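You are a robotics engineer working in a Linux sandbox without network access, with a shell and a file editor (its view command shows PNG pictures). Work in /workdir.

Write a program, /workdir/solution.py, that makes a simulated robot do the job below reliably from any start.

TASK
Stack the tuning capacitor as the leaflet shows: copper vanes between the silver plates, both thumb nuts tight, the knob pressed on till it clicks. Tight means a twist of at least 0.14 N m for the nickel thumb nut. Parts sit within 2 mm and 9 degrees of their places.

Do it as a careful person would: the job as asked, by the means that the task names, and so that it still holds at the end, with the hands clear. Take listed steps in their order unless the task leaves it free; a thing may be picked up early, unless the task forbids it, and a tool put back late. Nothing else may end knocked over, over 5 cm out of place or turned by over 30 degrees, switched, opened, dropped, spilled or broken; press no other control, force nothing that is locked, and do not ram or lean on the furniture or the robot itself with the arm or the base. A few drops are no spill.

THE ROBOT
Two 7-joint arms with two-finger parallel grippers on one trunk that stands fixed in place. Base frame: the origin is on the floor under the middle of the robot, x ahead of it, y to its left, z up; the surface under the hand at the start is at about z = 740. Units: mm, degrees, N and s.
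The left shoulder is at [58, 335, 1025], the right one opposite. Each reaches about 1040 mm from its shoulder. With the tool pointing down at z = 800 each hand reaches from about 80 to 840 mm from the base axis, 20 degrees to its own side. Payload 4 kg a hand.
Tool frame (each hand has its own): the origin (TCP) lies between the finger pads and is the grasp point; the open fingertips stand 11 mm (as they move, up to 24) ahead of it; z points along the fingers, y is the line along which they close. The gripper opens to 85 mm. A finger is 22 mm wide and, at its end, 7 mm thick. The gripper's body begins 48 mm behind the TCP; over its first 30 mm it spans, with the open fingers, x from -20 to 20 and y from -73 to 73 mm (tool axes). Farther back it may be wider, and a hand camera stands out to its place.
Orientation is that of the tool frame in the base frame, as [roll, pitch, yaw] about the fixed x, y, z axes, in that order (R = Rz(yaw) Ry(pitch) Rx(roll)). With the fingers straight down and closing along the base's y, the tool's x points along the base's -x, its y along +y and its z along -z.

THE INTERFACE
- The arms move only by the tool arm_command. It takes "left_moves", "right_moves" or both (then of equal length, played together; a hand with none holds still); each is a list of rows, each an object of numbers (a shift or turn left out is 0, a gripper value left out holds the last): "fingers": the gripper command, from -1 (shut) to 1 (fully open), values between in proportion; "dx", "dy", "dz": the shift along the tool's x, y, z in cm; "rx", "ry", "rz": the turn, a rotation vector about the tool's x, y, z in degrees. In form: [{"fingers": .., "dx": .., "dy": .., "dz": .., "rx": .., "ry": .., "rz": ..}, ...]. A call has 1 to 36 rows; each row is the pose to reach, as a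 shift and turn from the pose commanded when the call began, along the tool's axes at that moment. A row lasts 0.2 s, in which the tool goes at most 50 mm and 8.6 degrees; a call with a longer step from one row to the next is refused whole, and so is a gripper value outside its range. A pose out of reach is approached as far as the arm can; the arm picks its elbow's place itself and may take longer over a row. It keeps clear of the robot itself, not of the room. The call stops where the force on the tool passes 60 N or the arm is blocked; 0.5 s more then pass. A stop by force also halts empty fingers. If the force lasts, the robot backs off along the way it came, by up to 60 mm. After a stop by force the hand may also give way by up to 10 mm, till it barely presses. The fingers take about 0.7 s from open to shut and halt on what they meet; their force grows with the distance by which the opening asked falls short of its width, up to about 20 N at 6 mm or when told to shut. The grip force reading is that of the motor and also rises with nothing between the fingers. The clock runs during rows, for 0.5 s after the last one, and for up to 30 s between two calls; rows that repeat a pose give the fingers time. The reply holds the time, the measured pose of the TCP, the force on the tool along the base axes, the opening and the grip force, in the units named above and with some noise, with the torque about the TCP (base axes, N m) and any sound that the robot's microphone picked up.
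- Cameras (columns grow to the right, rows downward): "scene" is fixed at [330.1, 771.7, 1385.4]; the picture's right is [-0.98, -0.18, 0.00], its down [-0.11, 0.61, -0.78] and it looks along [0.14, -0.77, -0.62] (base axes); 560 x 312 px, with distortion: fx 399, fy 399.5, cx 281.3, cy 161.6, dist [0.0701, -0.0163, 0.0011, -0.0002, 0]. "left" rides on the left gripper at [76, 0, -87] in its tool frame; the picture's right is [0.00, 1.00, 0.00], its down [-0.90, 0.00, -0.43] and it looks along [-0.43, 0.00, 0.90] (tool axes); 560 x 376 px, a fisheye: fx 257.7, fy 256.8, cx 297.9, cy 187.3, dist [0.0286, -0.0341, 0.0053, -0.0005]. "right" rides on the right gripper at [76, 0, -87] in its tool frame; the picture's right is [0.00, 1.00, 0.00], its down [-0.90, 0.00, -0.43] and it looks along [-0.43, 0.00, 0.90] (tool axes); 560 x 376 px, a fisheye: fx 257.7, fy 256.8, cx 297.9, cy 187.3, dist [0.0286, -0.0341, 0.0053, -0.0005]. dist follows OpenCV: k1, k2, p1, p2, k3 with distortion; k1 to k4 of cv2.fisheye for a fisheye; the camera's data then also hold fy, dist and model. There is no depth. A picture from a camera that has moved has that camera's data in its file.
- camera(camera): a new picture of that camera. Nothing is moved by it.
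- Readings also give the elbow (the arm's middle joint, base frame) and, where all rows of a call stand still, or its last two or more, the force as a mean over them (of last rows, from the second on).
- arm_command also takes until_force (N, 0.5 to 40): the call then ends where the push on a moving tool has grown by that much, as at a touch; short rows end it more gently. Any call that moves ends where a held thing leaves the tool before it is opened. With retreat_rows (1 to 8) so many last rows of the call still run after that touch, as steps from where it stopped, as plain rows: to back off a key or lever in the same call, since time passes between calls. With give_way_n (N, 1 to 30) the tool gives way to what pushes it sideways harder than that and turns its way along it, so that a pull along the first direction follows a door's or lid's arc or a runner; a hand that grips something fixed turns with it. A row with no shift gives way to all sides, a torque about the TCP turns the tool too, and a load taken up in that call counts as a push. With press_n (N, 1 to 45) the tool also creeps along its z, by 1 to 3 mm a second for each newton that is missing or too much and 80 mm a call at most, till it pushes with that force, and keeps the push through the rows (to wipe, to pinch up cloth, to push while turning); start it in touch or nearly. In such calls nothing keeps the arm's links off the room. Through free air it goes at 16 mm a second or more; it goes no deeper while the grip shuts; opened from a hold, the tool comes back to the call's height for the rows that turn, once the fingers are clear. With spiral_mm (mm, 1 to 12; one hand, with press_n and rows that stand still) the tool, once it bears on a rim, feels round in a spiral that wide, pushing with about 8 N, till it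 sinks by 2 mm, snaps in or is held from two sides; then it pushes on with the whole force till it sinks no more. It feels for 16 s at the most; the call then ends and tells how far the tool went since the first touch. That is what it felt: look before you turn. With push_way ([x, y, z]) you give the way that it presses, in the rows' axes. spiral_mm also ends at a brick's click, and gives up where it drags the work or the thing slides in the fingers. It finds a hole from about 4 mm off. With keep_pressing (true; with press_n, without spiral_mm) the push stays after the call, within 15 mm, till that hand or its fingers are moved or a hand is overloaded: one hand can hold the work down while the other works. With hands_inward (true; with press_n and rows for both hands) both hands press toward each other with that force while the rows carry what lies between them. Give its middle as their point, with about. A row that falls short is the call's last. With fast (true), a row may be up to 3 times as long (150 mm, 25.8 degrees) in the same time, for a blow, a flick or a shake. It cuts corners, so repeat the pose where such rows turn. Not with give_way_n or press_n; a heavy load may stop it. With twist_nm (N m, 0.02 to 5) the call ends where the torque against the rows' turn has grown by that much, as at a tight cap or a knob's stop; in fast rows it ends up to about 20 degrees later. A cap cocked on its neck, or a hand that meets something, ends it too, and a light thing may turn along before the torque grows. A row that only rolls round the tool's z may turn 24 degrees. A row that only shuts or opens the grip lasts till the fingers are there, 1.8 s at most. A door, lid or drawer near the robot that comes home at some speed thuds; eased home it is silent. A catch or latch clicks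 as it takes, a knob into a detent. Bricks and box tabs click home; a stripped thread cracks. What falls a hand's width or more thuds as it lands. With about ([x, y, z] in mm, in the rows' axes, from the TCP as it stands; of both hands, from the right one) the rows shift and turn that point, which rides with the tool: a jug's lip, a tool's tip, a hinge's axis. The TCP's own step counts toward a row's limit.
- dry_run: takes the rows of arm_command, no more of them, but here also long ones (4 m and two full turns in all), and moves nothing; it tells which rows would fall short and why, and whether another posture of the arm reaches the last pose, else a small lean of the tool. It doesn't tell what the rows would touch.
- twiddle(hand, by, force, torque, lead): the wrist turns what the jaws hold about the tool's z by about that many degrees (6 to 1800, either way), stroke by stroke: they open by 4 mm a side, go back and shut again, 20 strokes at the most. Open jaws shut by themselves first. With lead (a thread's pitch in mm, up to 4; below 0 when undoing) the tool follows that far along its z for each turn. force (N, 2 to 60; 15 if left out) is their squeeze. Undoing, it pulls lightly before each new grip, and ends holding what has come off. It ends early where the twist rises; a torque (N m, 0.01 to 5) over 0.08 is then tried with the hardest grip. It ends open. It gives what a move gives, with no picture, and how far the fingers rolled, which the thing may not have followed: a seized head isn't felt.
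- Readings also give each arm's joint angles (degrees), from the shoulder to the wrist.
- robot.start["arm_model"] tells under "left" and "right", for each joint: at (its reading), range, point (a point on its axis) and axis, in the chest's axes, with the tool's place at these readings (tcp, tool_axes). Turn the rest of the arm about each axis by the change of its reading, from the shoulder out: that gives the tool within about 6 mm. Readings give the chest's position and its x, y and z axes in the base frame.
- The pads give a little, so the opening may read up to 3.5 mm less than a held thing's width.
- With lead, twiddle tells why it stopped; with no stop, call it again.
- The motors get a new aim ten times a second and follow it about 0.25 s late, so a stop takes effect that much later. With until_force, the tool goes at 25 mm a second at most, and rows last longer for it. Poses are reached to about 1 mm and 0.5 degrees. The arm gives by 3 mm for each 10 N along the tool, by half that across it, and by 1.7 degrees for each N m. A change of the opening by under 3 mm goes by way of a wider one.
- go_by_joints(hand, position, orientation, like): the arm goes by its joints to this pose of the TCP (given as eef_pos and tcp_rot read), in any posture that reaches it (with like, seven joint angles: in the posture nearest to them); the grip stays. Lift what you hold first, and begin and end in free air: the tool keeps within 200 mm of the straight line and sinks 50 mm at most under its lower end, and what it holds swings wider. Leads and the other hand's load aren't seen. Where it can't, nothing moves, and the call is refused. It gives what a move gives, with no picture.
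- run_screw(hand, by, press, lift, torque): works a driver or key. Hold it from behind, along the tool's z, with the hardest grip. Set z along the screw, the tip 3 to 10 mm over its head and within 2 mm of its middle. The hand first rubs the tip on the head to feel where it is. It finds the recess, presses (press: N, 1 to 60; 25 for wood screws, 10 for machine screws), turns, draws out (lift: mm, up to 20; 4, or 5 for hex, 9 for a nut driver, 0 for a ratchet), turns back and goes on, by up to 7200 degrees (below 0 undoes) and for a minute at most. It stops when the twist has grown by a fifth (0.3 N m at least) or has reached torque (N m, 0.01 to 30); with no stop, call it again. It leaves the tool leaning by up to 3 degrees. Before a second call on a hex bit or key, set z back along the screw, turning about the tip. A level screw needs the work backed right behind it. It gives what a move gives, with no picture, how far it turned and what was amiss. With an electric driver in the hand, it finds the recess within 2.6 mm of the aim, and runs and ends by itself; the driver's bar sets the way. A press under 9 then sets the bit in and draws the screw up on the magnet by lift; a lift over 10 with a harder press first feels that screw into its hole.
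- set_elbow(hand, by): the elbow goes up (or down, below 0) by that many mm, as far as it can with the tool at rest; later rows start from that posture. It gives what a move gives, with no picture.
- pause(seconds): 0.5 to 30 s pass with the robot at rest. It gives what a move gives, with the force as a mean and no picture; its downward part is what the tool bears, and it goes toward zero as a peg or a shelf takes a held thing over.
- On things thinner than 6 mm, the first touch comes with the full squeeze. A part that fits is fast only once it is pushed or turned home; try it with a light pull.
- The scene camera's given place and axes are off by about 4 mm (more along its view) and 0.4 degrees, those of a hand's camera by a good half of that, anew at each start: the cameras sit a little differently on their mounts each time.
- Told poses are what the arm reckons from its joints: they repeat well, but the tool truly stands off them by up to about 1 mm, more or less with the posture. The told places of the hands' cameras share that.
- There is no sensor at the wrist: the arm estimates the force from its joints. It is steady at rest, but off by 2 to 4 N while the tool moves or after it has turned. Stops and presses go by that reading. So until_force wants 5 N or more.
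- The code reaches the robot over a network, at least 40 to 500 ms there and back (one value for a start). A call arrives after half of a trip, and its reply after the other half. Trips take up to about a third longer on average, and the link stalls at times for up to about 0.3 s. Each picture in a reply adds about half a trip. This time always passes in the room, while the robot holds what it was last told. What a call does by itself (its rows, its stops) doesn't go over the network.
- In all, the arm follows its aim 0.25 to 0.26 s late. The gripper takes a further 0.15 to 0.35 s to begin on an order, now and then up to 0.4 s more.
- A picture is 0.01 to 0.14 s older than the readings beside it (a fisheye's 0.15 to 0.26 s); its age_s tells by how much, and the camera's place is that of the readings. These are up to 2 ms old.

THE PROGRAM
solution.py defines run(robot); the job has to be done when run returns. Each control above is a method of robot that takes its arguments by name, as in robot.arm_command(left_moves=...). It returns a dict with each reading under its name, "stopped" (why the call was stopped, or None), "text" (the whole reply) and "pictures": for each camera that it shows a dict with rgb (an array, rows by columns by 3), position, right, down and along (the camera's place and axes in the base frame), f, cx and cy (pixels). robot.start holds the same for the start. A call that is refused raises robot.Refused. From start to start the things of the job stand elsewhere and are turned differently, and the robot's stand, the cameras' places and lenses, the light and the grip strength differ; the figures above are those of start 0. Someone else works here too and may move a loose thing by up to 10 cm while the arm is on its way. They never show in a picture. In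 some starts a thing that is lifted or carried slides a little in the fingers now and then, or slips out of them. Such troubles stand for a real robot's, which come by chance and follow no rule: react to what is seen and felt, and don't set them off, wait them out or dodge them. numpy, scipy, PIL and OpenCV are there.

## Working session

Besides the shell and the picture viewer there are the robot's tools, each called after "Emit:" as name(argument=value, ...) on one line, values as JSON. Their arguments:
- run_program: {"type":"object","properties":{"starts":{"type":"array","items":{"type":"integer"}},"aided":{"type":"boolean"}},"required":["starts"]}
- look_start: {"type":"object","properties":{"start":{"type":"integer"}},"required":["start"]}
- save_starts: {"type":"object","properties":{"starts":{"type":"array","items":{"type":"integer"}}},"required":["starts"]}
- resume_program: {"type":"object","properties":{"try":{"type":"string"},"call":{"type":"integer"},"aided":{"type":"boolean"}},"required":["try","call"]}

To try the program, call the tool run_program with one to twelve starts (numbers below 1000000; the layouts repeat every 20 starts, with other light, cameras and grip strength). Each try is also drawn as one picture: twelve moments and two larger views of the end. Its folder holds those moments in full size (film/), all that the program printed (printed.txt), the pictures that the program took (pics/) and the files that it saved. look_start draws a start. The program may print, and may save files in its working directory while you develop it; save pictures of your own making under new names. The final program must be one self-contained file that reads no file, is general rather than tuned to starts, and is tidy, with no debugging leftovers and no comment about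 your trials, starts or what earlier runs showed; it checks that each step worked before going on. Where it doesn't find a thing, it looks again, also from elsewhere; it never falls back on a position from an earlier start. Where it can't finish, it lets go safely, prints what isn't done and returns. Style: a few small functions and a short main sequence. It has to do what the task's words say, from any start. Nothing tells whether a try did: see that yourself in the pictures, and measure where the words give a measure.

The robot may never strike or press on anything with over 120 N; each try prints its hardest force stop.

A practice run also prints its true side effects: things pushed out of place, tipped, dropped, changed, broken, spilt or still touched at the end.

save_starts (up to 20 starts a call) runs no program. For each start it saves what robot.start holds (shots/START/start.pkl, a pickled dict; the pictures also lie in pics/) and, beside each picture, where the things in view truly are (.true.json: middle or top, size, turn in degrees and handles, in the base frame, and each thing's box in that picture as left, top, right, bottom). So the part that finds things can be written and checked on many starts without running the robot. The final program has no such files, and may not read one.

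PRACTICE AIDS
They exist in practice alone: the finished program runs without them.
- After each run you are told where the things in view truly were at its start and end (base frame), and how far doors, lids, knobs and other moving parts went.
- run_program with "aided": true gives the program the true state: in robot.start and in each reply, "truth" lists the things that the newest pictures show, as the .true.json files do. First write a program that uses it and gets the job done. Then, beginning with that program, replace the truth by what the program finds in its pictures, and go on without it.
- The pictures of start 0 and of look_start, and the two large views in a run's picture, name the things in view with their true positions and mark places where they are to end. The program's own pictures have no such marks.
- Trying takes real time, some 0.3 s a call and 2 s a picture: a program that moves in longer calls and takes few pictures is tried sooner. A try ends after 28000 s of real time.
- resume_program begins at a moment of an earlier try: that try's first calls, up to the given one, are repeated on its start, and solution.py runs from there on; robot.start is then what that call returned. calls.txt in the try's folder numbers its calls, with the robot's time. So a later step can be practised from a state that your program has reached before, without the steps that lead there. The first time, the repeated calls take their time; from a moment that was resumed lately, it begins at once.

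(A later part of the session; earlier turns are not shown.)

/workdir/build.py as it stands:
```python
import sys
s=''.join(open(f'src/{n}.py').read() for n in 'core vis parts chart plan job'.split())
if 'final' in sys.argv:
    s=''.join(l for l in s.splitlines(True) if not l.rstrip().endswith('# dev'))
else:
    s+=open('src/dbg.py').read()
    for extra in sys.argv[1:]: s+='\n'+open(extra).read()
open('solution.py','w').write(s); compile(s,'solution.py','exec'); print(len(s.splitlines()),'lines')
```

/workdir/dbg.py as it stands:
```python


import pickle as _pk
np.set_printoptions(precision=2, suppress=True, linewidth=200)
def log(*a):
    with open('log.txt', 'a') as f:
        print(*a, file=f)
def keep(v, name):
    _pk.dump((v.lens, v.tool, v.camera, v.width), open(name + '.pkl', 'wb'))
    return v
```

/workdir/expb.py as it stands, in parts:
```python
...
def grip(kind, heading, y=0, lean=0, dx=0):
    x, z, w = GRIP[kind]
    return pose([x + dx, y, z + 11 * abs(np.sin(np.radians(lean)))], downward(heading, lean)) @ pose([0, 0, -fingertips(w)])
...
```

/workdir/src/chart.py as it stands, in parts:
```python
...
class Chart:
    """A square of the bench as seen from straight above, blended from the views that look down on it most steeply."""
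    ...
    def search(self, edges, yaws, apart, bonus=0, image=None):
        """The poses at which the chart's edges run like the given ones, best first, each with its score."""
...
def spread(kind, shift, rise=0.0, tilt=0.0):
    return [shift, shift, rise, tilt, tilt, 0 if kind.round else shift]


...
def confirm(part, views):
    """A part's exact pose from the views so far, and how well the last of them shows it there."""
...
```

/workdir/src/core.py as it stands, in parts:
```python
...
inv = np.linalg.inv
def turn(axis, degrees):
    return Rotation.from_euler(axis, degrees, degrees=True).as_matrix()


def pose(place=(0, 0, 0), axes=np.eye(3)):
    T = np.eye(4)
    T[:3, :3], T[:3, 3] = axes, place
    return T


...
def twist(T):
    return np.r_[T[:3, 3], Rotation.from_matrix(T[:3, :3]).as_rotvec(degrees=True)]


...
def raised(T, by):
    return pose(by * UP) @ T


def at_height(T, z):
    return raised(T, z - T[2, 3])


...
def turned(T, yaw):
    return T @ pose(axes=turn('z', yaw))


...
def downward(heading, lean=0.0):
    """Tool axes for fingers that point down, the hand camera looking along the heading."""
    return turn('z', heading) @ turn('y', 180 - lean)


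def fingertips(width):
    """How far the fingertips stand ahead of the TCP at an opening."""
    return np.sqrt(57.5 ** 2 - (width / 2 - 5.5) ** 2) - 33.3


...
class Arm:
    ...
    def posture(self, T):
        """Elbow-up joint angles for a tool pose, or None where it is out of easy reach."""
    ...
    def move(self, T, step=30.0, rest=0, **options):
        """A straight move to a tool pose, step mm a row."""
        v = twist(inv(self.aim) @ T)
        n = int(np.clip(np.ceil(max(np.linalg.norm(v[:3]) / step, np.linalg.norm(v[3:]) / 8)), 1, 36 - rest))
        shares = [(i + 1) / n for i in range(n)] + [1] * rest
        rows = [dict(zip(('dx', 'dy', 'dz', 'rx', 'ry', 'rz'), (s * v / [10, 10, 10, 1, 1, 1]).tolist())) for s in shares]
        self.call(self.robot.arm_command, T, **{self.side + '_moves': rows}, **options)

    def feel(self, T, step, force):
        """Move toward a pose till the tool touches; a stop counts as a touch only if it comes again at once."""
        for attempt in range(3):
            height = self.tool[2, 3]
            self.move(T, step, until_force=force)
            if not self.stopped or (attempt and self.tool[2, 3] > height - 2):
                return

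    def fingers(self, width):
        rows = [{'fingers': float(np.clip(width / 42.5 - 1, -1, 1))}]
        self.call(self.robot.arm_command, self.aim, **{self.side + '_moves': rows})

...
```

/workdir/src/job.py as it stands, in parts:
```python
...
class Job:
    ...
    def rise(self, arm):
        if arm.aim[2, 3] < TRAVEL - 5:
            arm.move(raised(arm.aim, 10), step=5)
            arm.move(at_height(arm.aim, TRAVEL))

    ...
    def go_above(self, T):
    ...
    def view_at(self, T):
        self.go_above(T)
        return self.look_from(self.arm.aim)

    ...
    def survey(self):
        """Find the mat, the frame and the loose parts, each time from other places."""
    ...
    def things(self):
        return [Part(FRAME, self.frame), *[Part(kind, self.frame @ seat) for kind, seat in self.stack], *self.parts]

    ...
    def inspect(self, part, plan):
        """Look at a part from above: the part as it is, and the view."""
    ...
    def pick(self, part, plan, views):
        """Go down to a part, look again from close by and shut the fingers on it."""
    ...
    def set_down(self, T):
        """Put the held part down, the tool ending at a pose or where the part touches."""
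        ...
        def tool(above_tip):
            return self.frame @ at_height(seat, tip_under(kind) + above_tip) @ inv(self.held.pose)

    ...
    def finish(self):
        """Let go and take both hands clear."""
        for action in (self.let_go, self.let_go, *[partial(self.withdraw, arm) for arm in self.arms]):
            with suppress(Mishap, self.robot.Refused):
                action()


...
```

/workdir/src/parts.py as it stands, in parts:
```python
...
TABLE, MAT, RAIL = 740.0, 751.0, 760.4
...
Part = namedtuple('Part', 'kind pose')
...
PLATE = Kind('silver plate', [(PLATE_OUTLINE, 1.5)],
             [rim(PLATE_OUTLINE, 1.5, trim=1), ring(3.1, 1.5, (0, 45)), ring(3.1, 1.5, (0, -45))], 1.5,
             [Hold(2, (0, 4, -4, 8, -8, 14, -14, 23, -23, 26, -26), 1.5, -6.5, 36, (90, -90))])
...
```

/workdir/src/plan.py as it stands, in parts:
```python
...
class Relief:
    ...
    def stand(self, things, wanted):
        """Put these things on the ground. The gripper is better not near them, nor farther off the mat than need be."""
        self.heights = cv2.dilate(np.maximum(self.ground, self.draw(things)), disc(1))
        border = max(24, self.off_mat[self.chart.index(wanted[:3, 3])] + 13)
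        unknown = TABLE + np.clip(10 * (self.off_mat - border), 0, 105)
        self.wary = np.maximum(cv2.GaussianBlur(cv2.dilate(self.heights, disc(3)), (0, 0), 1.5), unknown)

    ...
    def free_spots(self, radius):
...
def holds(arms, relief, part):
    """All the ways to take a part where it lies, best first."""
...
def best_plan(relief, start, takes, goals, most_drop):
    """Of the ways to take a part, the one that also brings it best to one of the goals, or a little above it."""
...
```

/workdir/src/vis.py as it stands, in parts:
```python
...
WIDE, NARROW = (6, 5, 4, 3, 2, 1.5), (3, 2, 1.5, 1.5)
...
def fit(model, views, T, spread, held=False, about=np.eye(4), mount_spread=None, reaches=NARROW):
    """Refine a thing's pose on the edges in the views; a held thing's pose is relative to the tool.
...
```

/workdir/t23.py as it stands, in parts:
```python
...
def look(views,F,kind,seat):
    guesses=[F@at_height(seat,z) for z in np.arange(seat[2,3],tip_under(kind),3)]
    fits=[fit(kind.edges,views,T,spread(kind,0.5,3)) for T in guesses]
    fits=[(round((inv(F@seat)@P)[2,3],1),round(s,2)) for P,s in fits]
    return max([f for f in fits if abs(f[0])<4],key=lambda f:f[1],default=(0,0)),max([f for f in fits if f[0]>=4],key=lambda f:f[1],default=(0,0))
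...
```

```bash
cd /workdir && cat src/plan.py src/dbg.py x_drop.py x_flat.py
```

```text
# ---------------------------------------------------------------- choosing a hold

PLAY, TRAVEL = 8, 905.0
BODY = [((-20, 20), (-67, 67), (-90, -48)), ((-38, 38), (-38, 38), (-130, -78)),
        ((-57, -28), (-30, 30), (-130, -86)), ((38, 97), (-30, 30), (-115, -82))]
SIGHT = np.linspace((8, 0, 4), (76, 0, -112), 30)

Plan = namedtuple('Plan', 'cost arm grip width overlap goal drop')
NO_PLAN = Plan(np.inf, None, None, 0, 0, None, 0)


@lru_cache(None)
def gripper_points(width):
    """Points all over the gripper as it shuts on a width."""
    blocks = BODY + [((-half, half), side * np.array(ys), zs)
                     for w in (width, width + PLAY) for half, ys, zs in finger_blocks(w) for side in (1, -1)]
    grids = [np.meshgrid(*[np.linspace(a, b, int(abs(b - a) / 5) + 2) for a, b in (xs, ys)], np.linspace(*zs, 3))
             for xs, ys, zs in blocks]
    return np.vstack([np.stack(grid, -1).reshape(-1, 3) for grid in grids])


def disc(radius):
    return cv2.getStructuringElement(cv2.MORPH_ELLIPSE, (2 * radius + 1, 2 * radius + 1))


class Relief:
    """How high things stand on the bench: the table, the mat, the wooden rails on it and the known things."""

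    def __init__(self, views, mat, things, failed):
        self.failed = failed
        self.chart = chart = Chart(views, mat[:2, 3], 400, RAIL)
        self.off_mat = beyond(MAT_OUTLINE, mat, chart.places)
        wood = (self.off_mat < -5) & (chart.blue < np.median(chart.blue[self.off_mat < 0]) - 0.21)
        known = cv2.dilate(self.draw(things), disc(3)) > 0
        rails = cv2.morphologyEx(np.uint8(wood & ~known), cv2.MORPH_OPEN, disc(1)) > 0
        self.ground = np.select([rails, self.off_mat < 0], [RAIL, MAT], TABLE).astype(np.float32)
        self.spare = ~(rails | known) & (self.off_mat < -5)

    def draw(self, things):
        heights = np.zeros(self.off_mat.shape, np.float32)
        tops = [carry(P, np.c_[outline, np.full(len(outline), z)]) for kind, P in things for outline, z in kind.solids]
        for top in sorted(tops, key=lambda top: top[:, 2].max()):
            cv2.fillPoly(heights, [np.int32(np.column_stack(self.chart.index(top)[::-1]))], top[:, 2].max())
        return heights

    def stand(self, things, wanted):
        """Put these things on the ground. The gripper is better not near them, nor farther off the mat than need be."""
        self.heights = cv2.dilate(np.maximum(self.ground, self.draw(things)), disc(1))
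        border = max(24, self.off_mat[self.chart.index(wanted[:3, 3])] + 13)
        unknown = TABLE + np.clip(10 * (self.off_mat - border), 0, 105)
        self.wary = np.maximum(cv2.GaussianBlur(cv2.dilate(self.heights, disc(3)), (0, 0), 1.5), unknown)

    def clearance(self, T, width):
        """How far the gripper must rise from a pose to be clear, and how crowded or ill-tried the place is then."""
        body, sight = carry(T, gripper_points(width)), carry(T, SIGHT)
        rise = max(0.0, np.max(self.heights[self.chart.index(body)] + 0.6 - body[:, 2]))
        points = np.vstack([body, sight])
        crowd = np.sqrt(np.clip(self.wary[self.chart.index(points)] - points[:, 2] - rise, 0, 10).sum()) / 25
        apart = np.array([np.abs(twist(inv(failed) @ raised(T, rise))).max() for failed in self.failed])
        return rise, crowd + 2 * np.sum(apart < 4) + 0.5 * np.sum(apart < 20)

    def free_spots(self, radius):
        room = cv2.distanceTransform(np.uint8(self.spare & (self.heights < MAT + 1)), cv2.DIST_L2, 5)
        for _ in range(3):
            cell = np.unravel_index(room.argmax(), room.shape)
            if room[cell] > radius:
                yield pose([*self.chart.places[cell], MAT])
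            room[np.linalg.norm(self.chart.places - self.chart.places[cell], axis=2) < 100] = 0


def strain(arm, T):
    """How awkward a tool pose and the way down to it are for an arm."""
    postures = [arm.posture(T), arm.posture(at_height(T, TRAVEL))]
    by_other_arm = np.linalg.norm(T[:2, 3] - arm.shoulder[:2] * (1, -1)) < 280
    if by_other_arm or not -0.5 < T[2, 0] < 0.86 or any(q is None for q in postures):
        return np.inf
    return 0.01 * (tilt_of(T) + sum(max(0, 35 - q[3], q[3] - 130) + (q[6] / 100) ** 4 for q in postures))


def holds(arms, relief, part):
    """All the ways to take a part where it lies, best first."""
    plans = []
    for hold, lean in product(part.kind.holds, (0, 10, -10, 20, -20)):
        dip = np.sin(np.radians(lean))
        for y, aside, heading in product(hold.ys, (0, 5, -5, 8, -8) if hold.width < 15 else (0,), hold.headings):
            grip = pose([hold.x, y, hold.deepest + 11 * abs(dip)], turn('z', heading)) @ pose([aside, 0, 0], downward(0, lean))
            grip = grip @ pose([0, 0, -fingertips(hold.width)])
            strains = [strain(arm, part.pose @ grip) + 0.4 * arms.index(arm) for arm in arms]
            if min(strains) < np.inf:
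                rise, crowd = relief.clearance(part.pose @ grip, hold.width)
                overlap = hold.top - hold.deepest - rise - 11 * abs(dip) + aside * dip
                cost = 6 / max(overlap, 0.1) + crowd + 0.008 * aside ** 2 + 0.005 * abs(y)
                plans += [Plan(cost + extra, arm, raised(grip, rise), hold.width, overlap, None, 0)
                          for arm, extra in zip(arms, strains) if extra < np.inf and overlap > 0.5]
    return sorted(plans, key=lambda plan: plan.cost)


def best_plan(relief, start, takes, goals, most_drop):
    """Of the ways to take a part, the one that also brings it best to one of the goals, or a little above it."""
    best = NO_PLAN
    for take in takes[:80]:
        for goal in goals:
            cost = take.cost + 0.06 * (3 - np.sum(start[:3, :3] * goal[:3, :3]))
            cost += strain(take.arm, goal @ take.grip) if cost < best.cost else np.inf
            if cost < best.cost:
                drop, crowd = relief.clearance(goal @ take.grip, take.width)
                cost += 0.03 * drop + 0.5 * crowd
                if drop <= most_drop and cost < best.cost:
                    best = take._replace(cost=cost, goal=goal, drop=drop)
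    return best


def tip_under(kind):
    """The height of the tip that a kind of part goes over first."""
    return SHAFT_TOP if kind in (VANE, TOP, KNOB) else ROD_TOP


def plan_seating(arms, relief, part, S):
    if part.kind is LYING:
        return NO_PLAN
    goals = [turned(S, yaw) for yaw in ALL_ROUND] if part.kind.round else [S]
    most_drop = max(MAT + tip_under(part.kind) - 10 - S[2, 3], 1)
    return best_plan(relief, part.pose, holds(arms, relief, part), goals, most_drop)


def plan_move(arms, relief, part, S, direct):
    """A plan to lay a part where it can be taken better: a plate along its rails, a spacer on its end, or to a free spot."""
    kind, P = part
    takes, choices = holds(arms, relief, part), []
    spots = [turned(spot, yaw) for spot in relief.free_spots(kind.radius + 10) for yaw in range(0, 360, 30)]
    if kind in (PLATE, TOP):
        shifted = [P @ pose(way) for way in ([(0, 17, 0), (0, -17, 0)] if kind is PLATE else [(14, 0, 0), (-14, 0, 0)])]
        better = [Q for Q in shifted if plan_seating(arms, relief, Part(kind, Q), S).overlap > direct.overlap + 2]
        choices.append(best_plan(relief, P, takes, better, 1))
    if kind is LYING:
        tipped = [pose([0, 0, 8], turn('y', angle)) @ pose([0, 0, -6.5]) for angle in (56, -56)]
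        across = [take for take in takes if abs(take.grip[1, 1]) > 0.99]
        choices.append(best_plan(relief, P, across, [spot @ T for spot in spots for T in tipped], 0.5))
    if direct.arm is None:
        detour = best_plan(relief, P, takes, spots, 8 if kind in (PLATE, TOP) else 1)
        choices.append(detour._replace(cost=detour.cost + 2.5))
    return min(choices, key=lambda plan: plan.cost, default=NO_PLAN)


def plan_for(arms, relief, part, S):
    """The next thing to do with a part: (plan, whether it brings the part to its seat)."""
    direct, hold = plan_seating(arms, relief, part, S), part.kind.holds[0]
    move = plan_move(arms, relief, part, S, direct) if direct.overlap < 0.55 * (hold.top - hold.deepest) else NO_PLAN
    return (move, False) if move.arm else (direct, True)


def laid(kind, goal):
    """A part as it comes to rest when let go at a goal."""
    if kind is LYING and tilt_of(goal) > 40:
        middle = carry(goal, [0, 0, 6.5]) - 7 * np.sign(goal[2, 0]) * goal[:3, 0]
        return Part(SPACER, pose([*middle[:2], MAT]))
    return Part(kind, goal)


import pickle as _pk
np.set_printoptions(precision=2, suppress=True, linewidth=200)
_N = [0]
def log(*a):
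    with open('log.txt', 'a') as f:
        print(*a, file=f)
    with open('trace.txt', 'a') as f:
        print(*a, file=f)
def trace(arm):
    r = arm.reply
    with open('trace.txt', 'a') as f:
        print('      .', r.get('t'), arm.side[0], arm.tool[:3, 3], 'w', arm.width, 'F', arm.force, r.get('stopped') or '', r.get('heard') or '', file=f)
def keep(v):
    _N[0] += 1
    _pk.dump((v.lens, v.tool, v.camera, v.width), open(f'v{_N[0]:03d}.pkl', 'wb'))
    with open('trace.txt', 'a') as f:
        print('      view', _N[0], file=f)
def describe(p, P):
    if p.arm is None: return 'NONE'
    def hl(T): return f"h{np.degrees(np.arctan2(-T[1,0],-T[0,0])):.0f}/l{np.degrees(np.arcsin(-T[2,0])):.0f}"
    return f"{P[:3,3].round()} {p.arm.side[0]} c{p.cost:.1f} w{p.width} ov{p.overlap:.1f} at{carry(p.grip,[0,0,fingertips(p.width)])[:2].round()} {hl(P@p.grip)}>{hl(p.goal@p.grip)} drop{p.drop:.1f} v{_N[0]}"
_go, _dropped = Job.go_above, set()
def _go_above(self, T):
    """Dev: let go of the part once on the way, to practise the recovery."""
    step = len(self.stack)
    if self.held and step in DROPS and step not in _dropped and np.linalg.norm(T[:2, 3] - self.frame[:2, 3]) < 80:
        _dropped.add(step)
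        rng = np.random.default_rng(int(self.robot.start['right_eef_pos'][0] * 10) + step + int(self.robot.start['pictures']['left']['f'] * 100))
        self.rise(self.arm)
        A = self.arm.aim.copy()
        A[:2, 3] += rng.uniform(0.1, 0.6) * (T[:2, 3] - A[:2, 3])
        self.arm.move(A @ nudge(np.r_[0, 0, 0, 0, rng.uniform(-15, 15), rng.uniform(-30, 30)]))
        log('DROP', step, self.held.kind.name, self.arm.tool[:3, 3])
        self.arm.fingers(self.arm.width + 12)
        self.arm.fingers(0)
    _go(self, T)
Job.go_above = _go_above
DROPS = (0, 2, 3, 4, 5, 8, 11, 12, 15, 16, 18)
def run(robot):
    """Dev: ways of getting up a plate that lies flat."""
    job = Job(robot); job.survey()
    part = [p for p in job.parts if p.kind is PLATE][0]
    job.parts = [p for p in job.parts if p is not part]
    job.relief.stand(job.things(), part.pose)
    spots = [turned(s, yaw) for s in job.relief.free_spots(45) for yaw in range(0, 360, 30)]
    plan = best_plan(job.relief, part.pose, holds(job.arms, job.relief, part), spots, 8)
    part, view = job.inspect(part, plan); job.pick(part, plan, [view]); job.set_down(plan.goal @ plan.grip)
    P = plan.goal; arm = job.arm; side = 90 if plan.grip[1, 0] < 0 else -90
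    def find():
        arm.fingers(85); v = job.view_at(P @ pose([2, 0, 0], downward(side)))
        T, _ = next(Chart([v], P[:2, 3], 110, MAT + 1.5, 2).search(PLATE.edges, range(0, 360, 4), 40))
        Q, sh = fit(PLATE.edges, [v], at_height(T, MAT), spread(PLATE, 4), reaches=WIDE)
        return Q, v
    def rows(ws): return {arm.side + '_moves': [{'fingers': w / 42.5 - 1} for w in ws]}
    for name in ('slow', 'lean', 'drag5', 'drag10', 'drag3'):
      try:
        P, view = find()
        opening = 14 if 'drag' in name else 40
        T = P @ pose([2, 0, 11 * np.sin(np.radians(20)) * (name == 'lean')], downward(side, 20 * (name == 'lean'))) @ pose([0, 0, -fingertips(opening)])
        arm.move(at_height(T, 860)); arm.fingers(opening); arm.move(raised(T, 25), rest=2)
        Q = confirm(Part(PLATE, P), [view, arm.look()])[0]
        T = pose(np.r_[(Q - P)[:2, 3], 0]) @ T
        job.settle(raised(T, 8)); arm.feel(raised(T, -8), 1, 5)
        out = f'{name} touch {arm.tool[2, 3] - T[2, 3]:.1f}'
        A = arm.tool.copy()
        if 'drag' in name:
            way = 1 if name != 'drag10' else -1
            G = Q @ pose([0, 30 * way, 0], turn('z', 25 * way))
            arm.move(at_height(G @ inv(Q) @ arm.aim, arm.aim[2, 3]), step=4, press_n=float(name[4:]))
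            out += f' moved {twist(inv(A) @ arm.tool).round(1)} F{arm.force} {arm.stopped}'
            B = arm.tool.copy(); job.rise(arm); P = G; P, _ = find()
            print(out, 'plate off', twist(inv(B @ inv(A) @ Q) @ P).round(1))
            continue
        arm.move(raised(arm.aim, -1))
        for w in (36.8, 33.7, 0):
            arm.fingers(w); out += f' | w{arm.width} z{arm.tool[2, 3] - T[2, 3] - fingertips(max(arm.width, 0)) + fingertips(opening):.1f} F{arm.force[2]:.0f} N{arm.squeeze}'
            arm.look()
        arm.move(raised(arm.aim, 10), step=3); arm.move(raised(arm.aim, 30))
        print(out, '| up', arm.width)
        arm.feel(raised(A, 1), 3, 6); arm.fingers(50); job.rise(arm)
      except Exception as e:
        print(name, repr(e)); job.rise(arm)
    job.finish()
```

View /workdir/start0/pics/000_left.png

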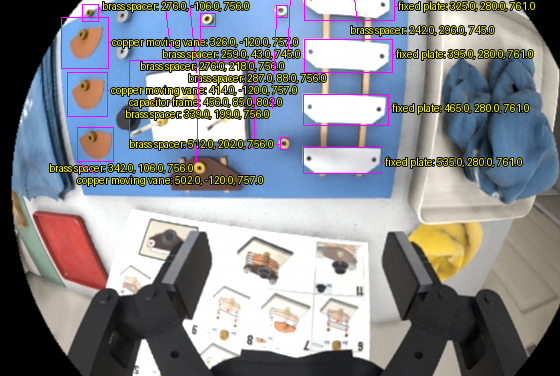

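```bash
cd /workdir && ls runs | tail -30; cat sm.py lg.py s1.py; ls runs/* | tail -30; for d in runs/*021*; do ls $d | head; done
```

```text
016_start26
016_start29
016_start30
016_start31
016_start33
016_start34
016_start35
016_start36
017_start15
017_start21
017_start22
017_start26
017_start29
018_start42
018_start44
018_start45
018_start47
018_start48
018_start49
018_start52
018_start55
018_start57
018_start59
019_start43
019_start48
019_start50
019_start55
020_start45
020_start48
021_start45
import sys,re,glob
# sm.py run: one summary per start
for d in sorted(glob.glob(f'runs/{int(sys.argv[1]):03d}_start*'),key=lambda d:int(d.split('start')[1])):
    L=open(d+'/log.txt').read().split('\n'); st=0; ev=[]; N=0
    for l in L:
        if l.startswith('STEP'): st=int(l.split()[1]); t=l.split()[-1]
        if l.startswith('MISHAP'): ev.append(f'{st}:'+re.sub(r'the |is |silver |copper |thumb ','',l[7:]).rsplit(' ',1)[0])
        if 'BLOCKED' in l: ev.append(f'{st}:blk')
        if 'SPIRAL' in l: ev.append(f'{st}:spiral')
        if 'STOPPED' in l: ev.append(f'{st}:stop{l.split()[1]}')
        if l.startswith('  held') and not N: N=l.split()[-1]
    pr=open(d+'/printed.txt').read().strip().split('\n')[-1][:50]
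    out=[]
    for e in ev:
        if out and out[-1][0]==e: out[-1][1]+=1
        else: out.append([e,1])
    print(d.split('start')[1],f'N{N} t{t}',pr,'|','; '.join(e+(f' x{n}' if n>1 else '') for e,n in out))
import sys,re
# lg.py run start [first last]: compact log
L=open(f'runs/{int(sys.argv[1]):03d}_start{sys.argv[2]}/log.txt').read().split('\n')
a,b=(int(sys.argv[3]),int(sys.argv[4])) if len(sys.argv)>3 else (0,99); st=0; out=''
for l in L:
    if l.startswith('STEP'): st=int(l.split()[1])
    if not a<=st<=b or (('found' in l or 'brassy' in l) and 'all' not in sys.argv): continue
    l=re.sub(r'-?\d+\.\d\d+',lambda m:f'{float(m.group()):.2f}' if abs(float(m.group()))<1 else f'{float(m.group()):.1f}',l)
    l=re.sub(r'-?\b0\.(?![0-9])','0',l); l=re.sub(r' +',' ',l).replace('[ ','[').replace(' ]',']').replace(' 0 0 0]',']').replace('0.','.') if 0 else re.sub(r' +',' ',l).replace('[ ','[').replace(' ]',']').replace(' 0 0 0]',']')
    l=re.sub(r"'chest axes.*?\]\]', ",'',l).replace('the twist at the wrist rose to the ','').replace('fingers ','')
    l=l.replace(' False','').replace('silver ','').replace('copper ','')
    out+=('\n' if not l.startswith(' ') else ' |')+l
print(out)
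import sys
from dev import *
def trace(a): pass
def log(*a): print(*a)
for f in 'core vis parts chart'.split(): exec(open('src/'+f+'.py').read())
# s1.py run start cols zoom n n n  -> v/s.png
run,st,cols=sys.argv[1],sys.argv[2],int(sys.argv[3]); z=float(sys.argv[4]); ims=[]
for n in sys.argv[5:]:
    v=load(View,f'runs/{int(run):03d}_start{st}/v{int(n):03d}.pkl'); im=bgr(v.rgb)
    if z>1:
        c=v.project(carry(v.tool,[[0,0,25]]))[0]; w,h=280/z*1.4,188/z*1.6
        M=np.array([[z,0,-(c[0]-w/2*1.0)*z],[0,z,-(c[1]-h/2)*z]]); im=cv2.warpAffine(im,M,(int(w*z),int(h*z)),flags=cv2.INTER_CUBIC)
    else: im=cv2.resize(im,None,fx=z,fy=z,interpolation=cv2.INTER_AREA)
    ims.append(label(im,n))
sheet(ims,cols,'v/s.png')
v005.pkl
v006.pkl
v007.pkl
v008.pkl
v009.pkl
v010.pkl
v011.pkl
v012.pkl
v013.pkl
v014.pkl
v015.pkl
v016.pkl
v017.pkl
v018.pkl
v019.pkl
v020.pkl
v021.pkl
v022.pkl
v023.pkl
v024.pkl
v025.pkl
v026.pkl
v027.pkl
v028.pkl
v029.pkl
v030.pkl
v031.pkl
v032.pkl
v033.pkl
v034.pkl
calls.txt
film
film.png
log.txt
pics
printed.txt
solution.py
trace.txt
v001.pkl
v002.pkl
```

```bash
cd /workdir && cat > x_flat.py <<'EOF'
def run(robot):
    """Dev: ways of getting up a plate that lies flat."""
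    job = Job(robot); job.survey()
    part = [p for p in job.parts if p.kind is PLATE][0]
    job.parts = [p for p in job.parts if p is not part]
    job.relief.stand(job.things(), part.pose)
    spots = [turned(s, yaw) for s in job.relief.free_spots(45) for yaw in range(0, 360, 30)]
    plan = best_plan(job.relief, part.pose, holds(job.arms, job.relief, part), spots, 8)
    part, view = job.inspect(part, plan); job.pick(part, plan, [view]); job.set_down(plan.goal @ plan.grip)
    P = plan.goal; arm = job.arm; side = 90 if plan.grip[1, 0] < 0 else -90
    def find():
        arm.fingers(85); v = job.view_at(P @ pose([2, 0, 0], downward(side)))
        T, _ = next(Chart([v], P[:2, 3], 110, MAT + 1.5, 2).search(PLATE.edges, range(0, 360, 4), 40))
        Q, sh = fit(PLATE.edges, [v], at_height(T, MAT), spread(PLATE, 4), reaches=WIDE)
        return Q, v
    for opening, press, stages, after in ((40, 1, (36.8, 33.7), None), (44, 0, (40, 36.8, 33.7), None), (44, 0.5, (37, 33.7), 0),
                                          (44, 0.5, (37.8, 34.6), None), (44, 0.5, (33.7,), None), (44, 0.5, (39, 36, 32.8), None)):
      try:
        P, view = find()
        T = P @ pose([2, 0, 0], downward(side)) @ pose([0, 0, -fingertips(opening)])
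        arm.move(at_height(T, 860)); arm.fingers(opening); arm.move(raised(T, 25), rest=2)
        Q = confirm(Part(PLATE, P), [view, arm.look()])[0]
        T = pose(np.r_[(Q - P)[:2, 3], 0]) @ T
        arm.feel(raised(T, 14), 5, 10); arm.feel(raised(T, -8), 1, 5)
        out = f'{opening} {press} {stages} touch {arm.tool[2, 3] - T[2, 3]:.1f}'
        A = arm.tool.copy()
        if press: arm.move(raised(arm.aim, -press))
        for w in stages:
            arm.fingers(w); out += f' | w{arm.width} z{arm.tool[2, 3] - T[2, 3] - fingertips(max(arm.width, 0)) + fingertips(opening):.1f} F{arm.force[2]:.0f} N{arm.squeeze}'
        arm.move(raised(arm.aim, 10), step=3); out += f' | up {arm.width} N{arm.squeeze}'
        if after is not None:
            arm.fingers(after); out += f' | shut {arm.width} N{arm.squeeze}'
        arm.move(raised(arm.aim, 30)); arm.look(); out += f' | up {arm.width}'
        if arm.width > 34.3:
            job.go_above(turned(raised(A, 0), 20)); job.go_above(pose([0, 60, 0]) @ A); job.go_above(A); arm.look()
        print(out, '| back', arm.width, arm.squeeze)
        arm.move(raised(A, 15)); arm.feel(raised(A, 1), 3, 6); arm.fingers(50); job.rise(arm)
      except Exception as e:
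        print(opening, press, repr(e)); job.rise(arm)
    job.finish()
EOF
python build.py x_flat.py
```

```text
1197 lines
```

Emit:
run_program(starts=[45,48])

```text
start 45: the program ran to its end; ended at 313 s after 194 calls; force stops 0; side effects: none; picture: runs/022_start45/film.png
truly, at the start (base frame, mm): capacitor frame middle [456.0, 85.0, 802.0], turned -90.0 degrees; fixed plate middle [325.0, 280.0, 761.0], turned -90.0 degrees; brass spacer middle [330.0, 28.0, 756.0], turned 34.0 degrees; brass spacer middle [610.0, 166.0, 745.0], turned -71.0 degrees; copper moving vane middle [326.0, -120.0, 757.0], turned -90.0 degrees; fixed plate middle [395.0, 280.0, 761.0], turned -90.0 degrees; brass spacer middle [279.0, 91.0, 756.0], turned 87.0 degrees; brass spacer middle [385.0, 182.0, 756.0], turned -72.0 degrees; copper moving vane middle [414.0, -120.0, 757.0], turned -90.0 degrees; fixed plate middle [465.0, 280.0, 761.0], turned -90.0 degrees; brass spacer middle [275.0, 19.0, 756.0], turned 38.0 degrees; brass spacer middle [593.0, 2.0, 756.0], turned 33.0 degrees; copper moving vane middle [502.0, -120.0, 757.0], turned -90.0 degrees; fixed plate middle [535.0, 280.0, 761.0], turned -90.0 degrees; brass spacer middle [475.0, 178.0, 756.0], turned -156.0 degrees; brass spacer middle [242.0, 199.0, 745.0], turned 43.0 degrees
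truly, at the end (base frame, mm): capacitor frame middle [456.0, 85.0, 802.0], turned -90.0 degrees; fixed plate middle [325.0, 280.0, 761.0], turned -90.0 degrees; brass spacer middle [330.0, 28.0, 756.0], turned 34.0 degrees; copper moving vane middle [326.0, -120.0, 757.0], turned -90.0 degrees; fixed plate middle [395.0, 280.0, 761.0], turned -90.0 degrees; brass spacer middle [279.0, 91.0, 756.0], turned 87.0 degrees; brass spacer middle [385.0, 182.0, 756.0], turned -72.0 degrees; copper moving vane middle [414.0, -120.0, 757.0], turned -90.0 degrees; fixed plate middle [465.0, 280.0, 761.0], turned -90.0 degrees; brass spacer middle [275.0, 19.0, 756.0], turned 38.0 degrees; brass spacer middle [593.0, 2.0, 756.0], turned 33.0 degrees; copper moving vane middle [502.0, -120.0, 757.0], turned -90.0 degrees; fixed plate middle [547.0, -37.0, 752.0], turned -93.0 degrees; brass spacer middle [475.0, 178.0, 756.0], turned -156.0 degrees; brass spacer middle [242.0, 199.0, 745.0], turned 43.0 degrees; top plate middle [553.0, 85.0, 764.0], turned -90.0 degrees
40 1 (36.8, 33.7) touch -0.2 | w36.7 z-0.3 F2 N0.4 | w34.9 z0.3 F5 N3.7 | up 33.7 N0.1 | up 33.7 | back 33.7 0.0
44 0 (40, 36.8, 33.7) touch -0.3 | w45.2 z0.2 F-1 N1.7 | w36.7 z-0.3 F0 N0.1 | w35.2 z-0.0 F3 N7.7 | up 32.8 N0.0 | up 34.0 | back 34.0 0.0
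44 0.5 (37, 33.7) touch 0.0 | w37.2 z-0.3 F-1 N0.0 | w33.2 z1.1 F1 N0.1 | up 33.2 N0.1 | shut 0.0 N30.9 | up 0.0 | back 0.0 31.3
44 0.5 (37.8, 34.6) touch -0.1 | w38.4 z-0.2 F2 N0.4 | w35.5 z-0.1 F3 N7.4 | up 34.3 N0.1 | up 34.3 | back 34.3 0.1
44 0.5 (33.7,) touch -0.4 | w33.7 z1.4 F-0 N0.0 | up 33.7 N0.0 | up 33.7 | back 33.7 0.1
44 0.5 (39, 36, 32.8) touch -0.3 | w39.6 z-0.3 F-0 N0.3 | w35.5 z-0.3 F1 N3.4 | w34.0 z0.8 F3 N6.3 | up 33.2 N0.0 | up 33.2 | back 33.2 0.1

start 48: the program ran to its end; ended at 323 s after 202 calls; force stops 0; side effects: none; picture: runs/022_start48/film.png
truly, at the start (base frame, mm): capacitor frame middle [456.0, 85.0, 802.0], turned -90.0 degrees; fixed plate middle [325.0, 280.0, 761.0], turned -90.0 degrees; brass spacer middle [485.0, 355.0, 756.0], turned 88.0 degrees; brass spacer middle [612.0, 324.0, 745.0], turned 72.0 degrees; copper moving vane middle [326.0, -120.0, 757.0], turned -90.0 degrees; fixed plate middle [395.0, 280.0, 761.0], turned -90.0 degrees; brass spacer middle [252.0, 346.0, 745.0], turned 107.0 degrees; brass spacer middle [279.0, 183.0, 756.0], turned 104.0 degrees; copper moving vane middle [414.0, -120.0, 757.0], turned -90.0 degrees; fixed plate middle [465.0, 280.0, 761.0], turned -90.0 degrees; brass spacer middle [613.0, 225.0, 745.0], turned -23.0 degrees; brass spacer middle [580.0, 270.0, 756.0], turned -166.0 degrees; copper moving vane middle [502.0, -120.0, 757.0], turned -90.0 degrees; fixed plate middle [535.0, 280.0, 761.0], turned -90.0 degrees; brass spacer middle [553.0, -88.0, 756.0], turned -116.0 degrees; brass spacer middle [246.0, -130.0, 745.0], turned 103.0 degrees
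truly, at the end (base frame, mm): capacitor frame middle [456.0, 85.0, 802.0], turned -90.0 degrees; fixed plate middle [325.0, 280.0, 761.0], turned -90.0 degrees; brass spacer middle [485.0, 355.0, 756.0], turned 88.0 degrees; copper moving vane middle [326.0, -120.0, 757.0], turned -90.0 degrees; fixed plate middle [395.0, 280.0, 761.0], turned -90.0 degrees; brass spacer middle [252.0, 346.0, 745.0], turned 107.0 degrees; brass spacer middle [279.0, 183.0, 756.0], turned 104.0 degrees; copper moving vane middle [414.0, -120.0, 757.0], turned -90.0 degrees; fixed plate middle [465.0, 280.0, 761.0], turned -90.0 degrees; brass spacer middle [613.0, 225.0, 745.0], turned -23.0 degrees; brass spacer middle [580.0, 270.0, 756.0], turned -166.0 degrees; copper moving vane middle [502.0, -120.0, 757.0], turned -90.0 degrees; fixed plate middle [365.0, 110.0, 752.0], turned -93.0 degrees; brass spacer middle [246.0, -130.0, 745.0], turned 103.0 degrees; top plate middle [554.0, 85.0, 764.0], turned -90.0 degrees; nickel thumb nut middle [307.0, -27.0, 757.0], turned -90.0 degrees
40 1 (36.8, 33.7) touch 1.6 | w37.2 z1.0 F3 N0.6 | w34.7 z1.0 F4 N1.1 | up 33.9 N0.0 | up 33.9 | back 33.9 0.0
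44 0 (40, 36.8, 33.7) touch -0.1 | w40.9 z-0.0 F2 N0.0 | w36.7 z-0.1 F2 N0.9 | w35.6 z0.0 F3 N3.0 | up 33.9 N0.1 | up 33.9 | back 33.9 0.1
44 0.5 (37, 33.7) touch 0.0 | w36.7 z-0.1 F4 N0.0 | w35.6 z0.0 F3 N3.0 | up 33.6 N0.0 | shut 0.0 N17.5 | up 0.0 | back 0.0 17.2
44 0.5 (37.8, 34.6) touch 0.0 | w38.4 z-0.2 F3 N1.2 | w35.6 z-0.1 F4 N3.6 | up 34.4 N0.0 | up 34.4 | back 34.4 0.1
44 0.5 (33.7,) touch -0.3 | w35.6 z-0.2 F6 N4.1 | up 33.6 N0.0 | up 33.3 | back 33.3 0.1
44 0.5 (39, 36, 32.8) touch -0.2 | w38.9 z-0.2 F2 N0.7 | w36.4 z-0.3 F4 N1.1 | w35.6 z-0.2 F5 N5.6 | up 32.5 N0.0 | up 32.5 | back 32.5 0.0
```

```bash
cd /workdir && cat > x_flat.py <<'EOF'
def run(robot):
    """Dev: ways of getting up a plate that lies flat."""
    job = Job(robot); job.survey()
    part = [p for p in job.parts if p.kind is PLATE][0]
    job.parts = [p for p in job.parts if p is not part]
    job.relief.stand(job.things(), part.pose)
    spots = [turned(s, yaw) for s in job.relief.free_spots(45) for yaw in range(0, 360, 30)]
    plan = best_plan(job.relief, part.pose, holds(job.arms, job.relief, part), spots, 8)
    part, view = job.inspect(part, plan); job.pick(part, plan, [view]); job.set_down(plan.goal @ plan.grip)
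    P = plan.goal; arm = job.arm; side = 90 if plan.grip[1, 0] < 0 else -90
    def find():
        arm.fingers(85); v = job.view_at(P @ pose([2, 0, 0], downward(side)))
        T, _ = next(Chart([v], P[:2, 3], 110, MAT + 1.5, 2).search(PLATE.edges, range(0, 360, 4), 40))
        Q, sh = fit(PLATE.edges, [v], at_height(T, MAT), spread(PLATE, 4), reaches=WIDE)
        return Q, v
    P, view = find(); home = P.copy()
    for n, (press, stages, lean) in enumerate(((0.5, (37.8, 34.6), 0), (1.5, (37.8, 34.6), 0), (1.5, (38.3, 35.2), 0), (1, (37.8, 34.6), 20), (1, 'top', 0), (3, 'top', 0))):
      try:
        top = stages == 'top'
        opening = 50 if top else 44
        T = P @ pose([2, 0, 11 * np.sin(np.radians(lean))], downward(side + 90 * top, lean)) @ pose([0, 0, -fingertips(opening)])
        if arm.posture(T) is None: T = turned(T, 180)
        job.go_above(T); arm.move(at_height(T, 860)); arm.fingers(opening); arm.move(raised(T, 25), rest=2)
        Q = confirm(Part(PLATE, P), [view, arm.look()])[0]
        T = pose(np.r_[(Q - P)[:2, 3], 0]) @ T
        arm.feel(raised(T, 14), 5, 10); arm.feel(raised(T, -8), 1, 5)
        out = f'{press} {stages} {lean} touch {arm.tool[2, 3] - T[2, 3]:.1f}'
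        for w in () if top else stages:
            arm.fingers(w); out += f' | w{arm.width} F{arm.force[2]:.0f} N{arm.squeeze}'
        A = arm.tool.copy(); H = inv(A) @ Q; z = arm.aim[2, 3] - press
        arm.move(at_height(arm.aim, z))
        way = (-1) ** n
        for G in (home @ pose([0, -20 * way, 0]), home @ pose([0, 20 * way, 0]), home @ pose([15 * way, 20 * way, 0], turn('z', 30 * way)), home):
            arm.move(at_height(G @ inv(H), z), step=5)
            Hn, sh = fit(PLATE.edges, [arm.look()], H, spread(PLATE, 6), held=True, reaches=(10, 8) + WIDE)
            out += f'\n     w{arm.width} N{arm.squeeze} F{arm.force} off {twist(inv(H) @ Hn)[[0, 1, 5]].round(1)} {sh:.2f}'
        B = arm.tool.copy(); arm.fingers(arm.width + 8 * (not top)); job.rise(arm); P, view = find()
        print(out, 'plate off', twist(inv(B @ H) @ P)[[0, 1, 5]].round(1))
      except Exception as e:
        print(n, repr(e)); job.rise(arm)
    job.finish()
EOF
python build.py x_flat.py
```

```text
1198 lines
```

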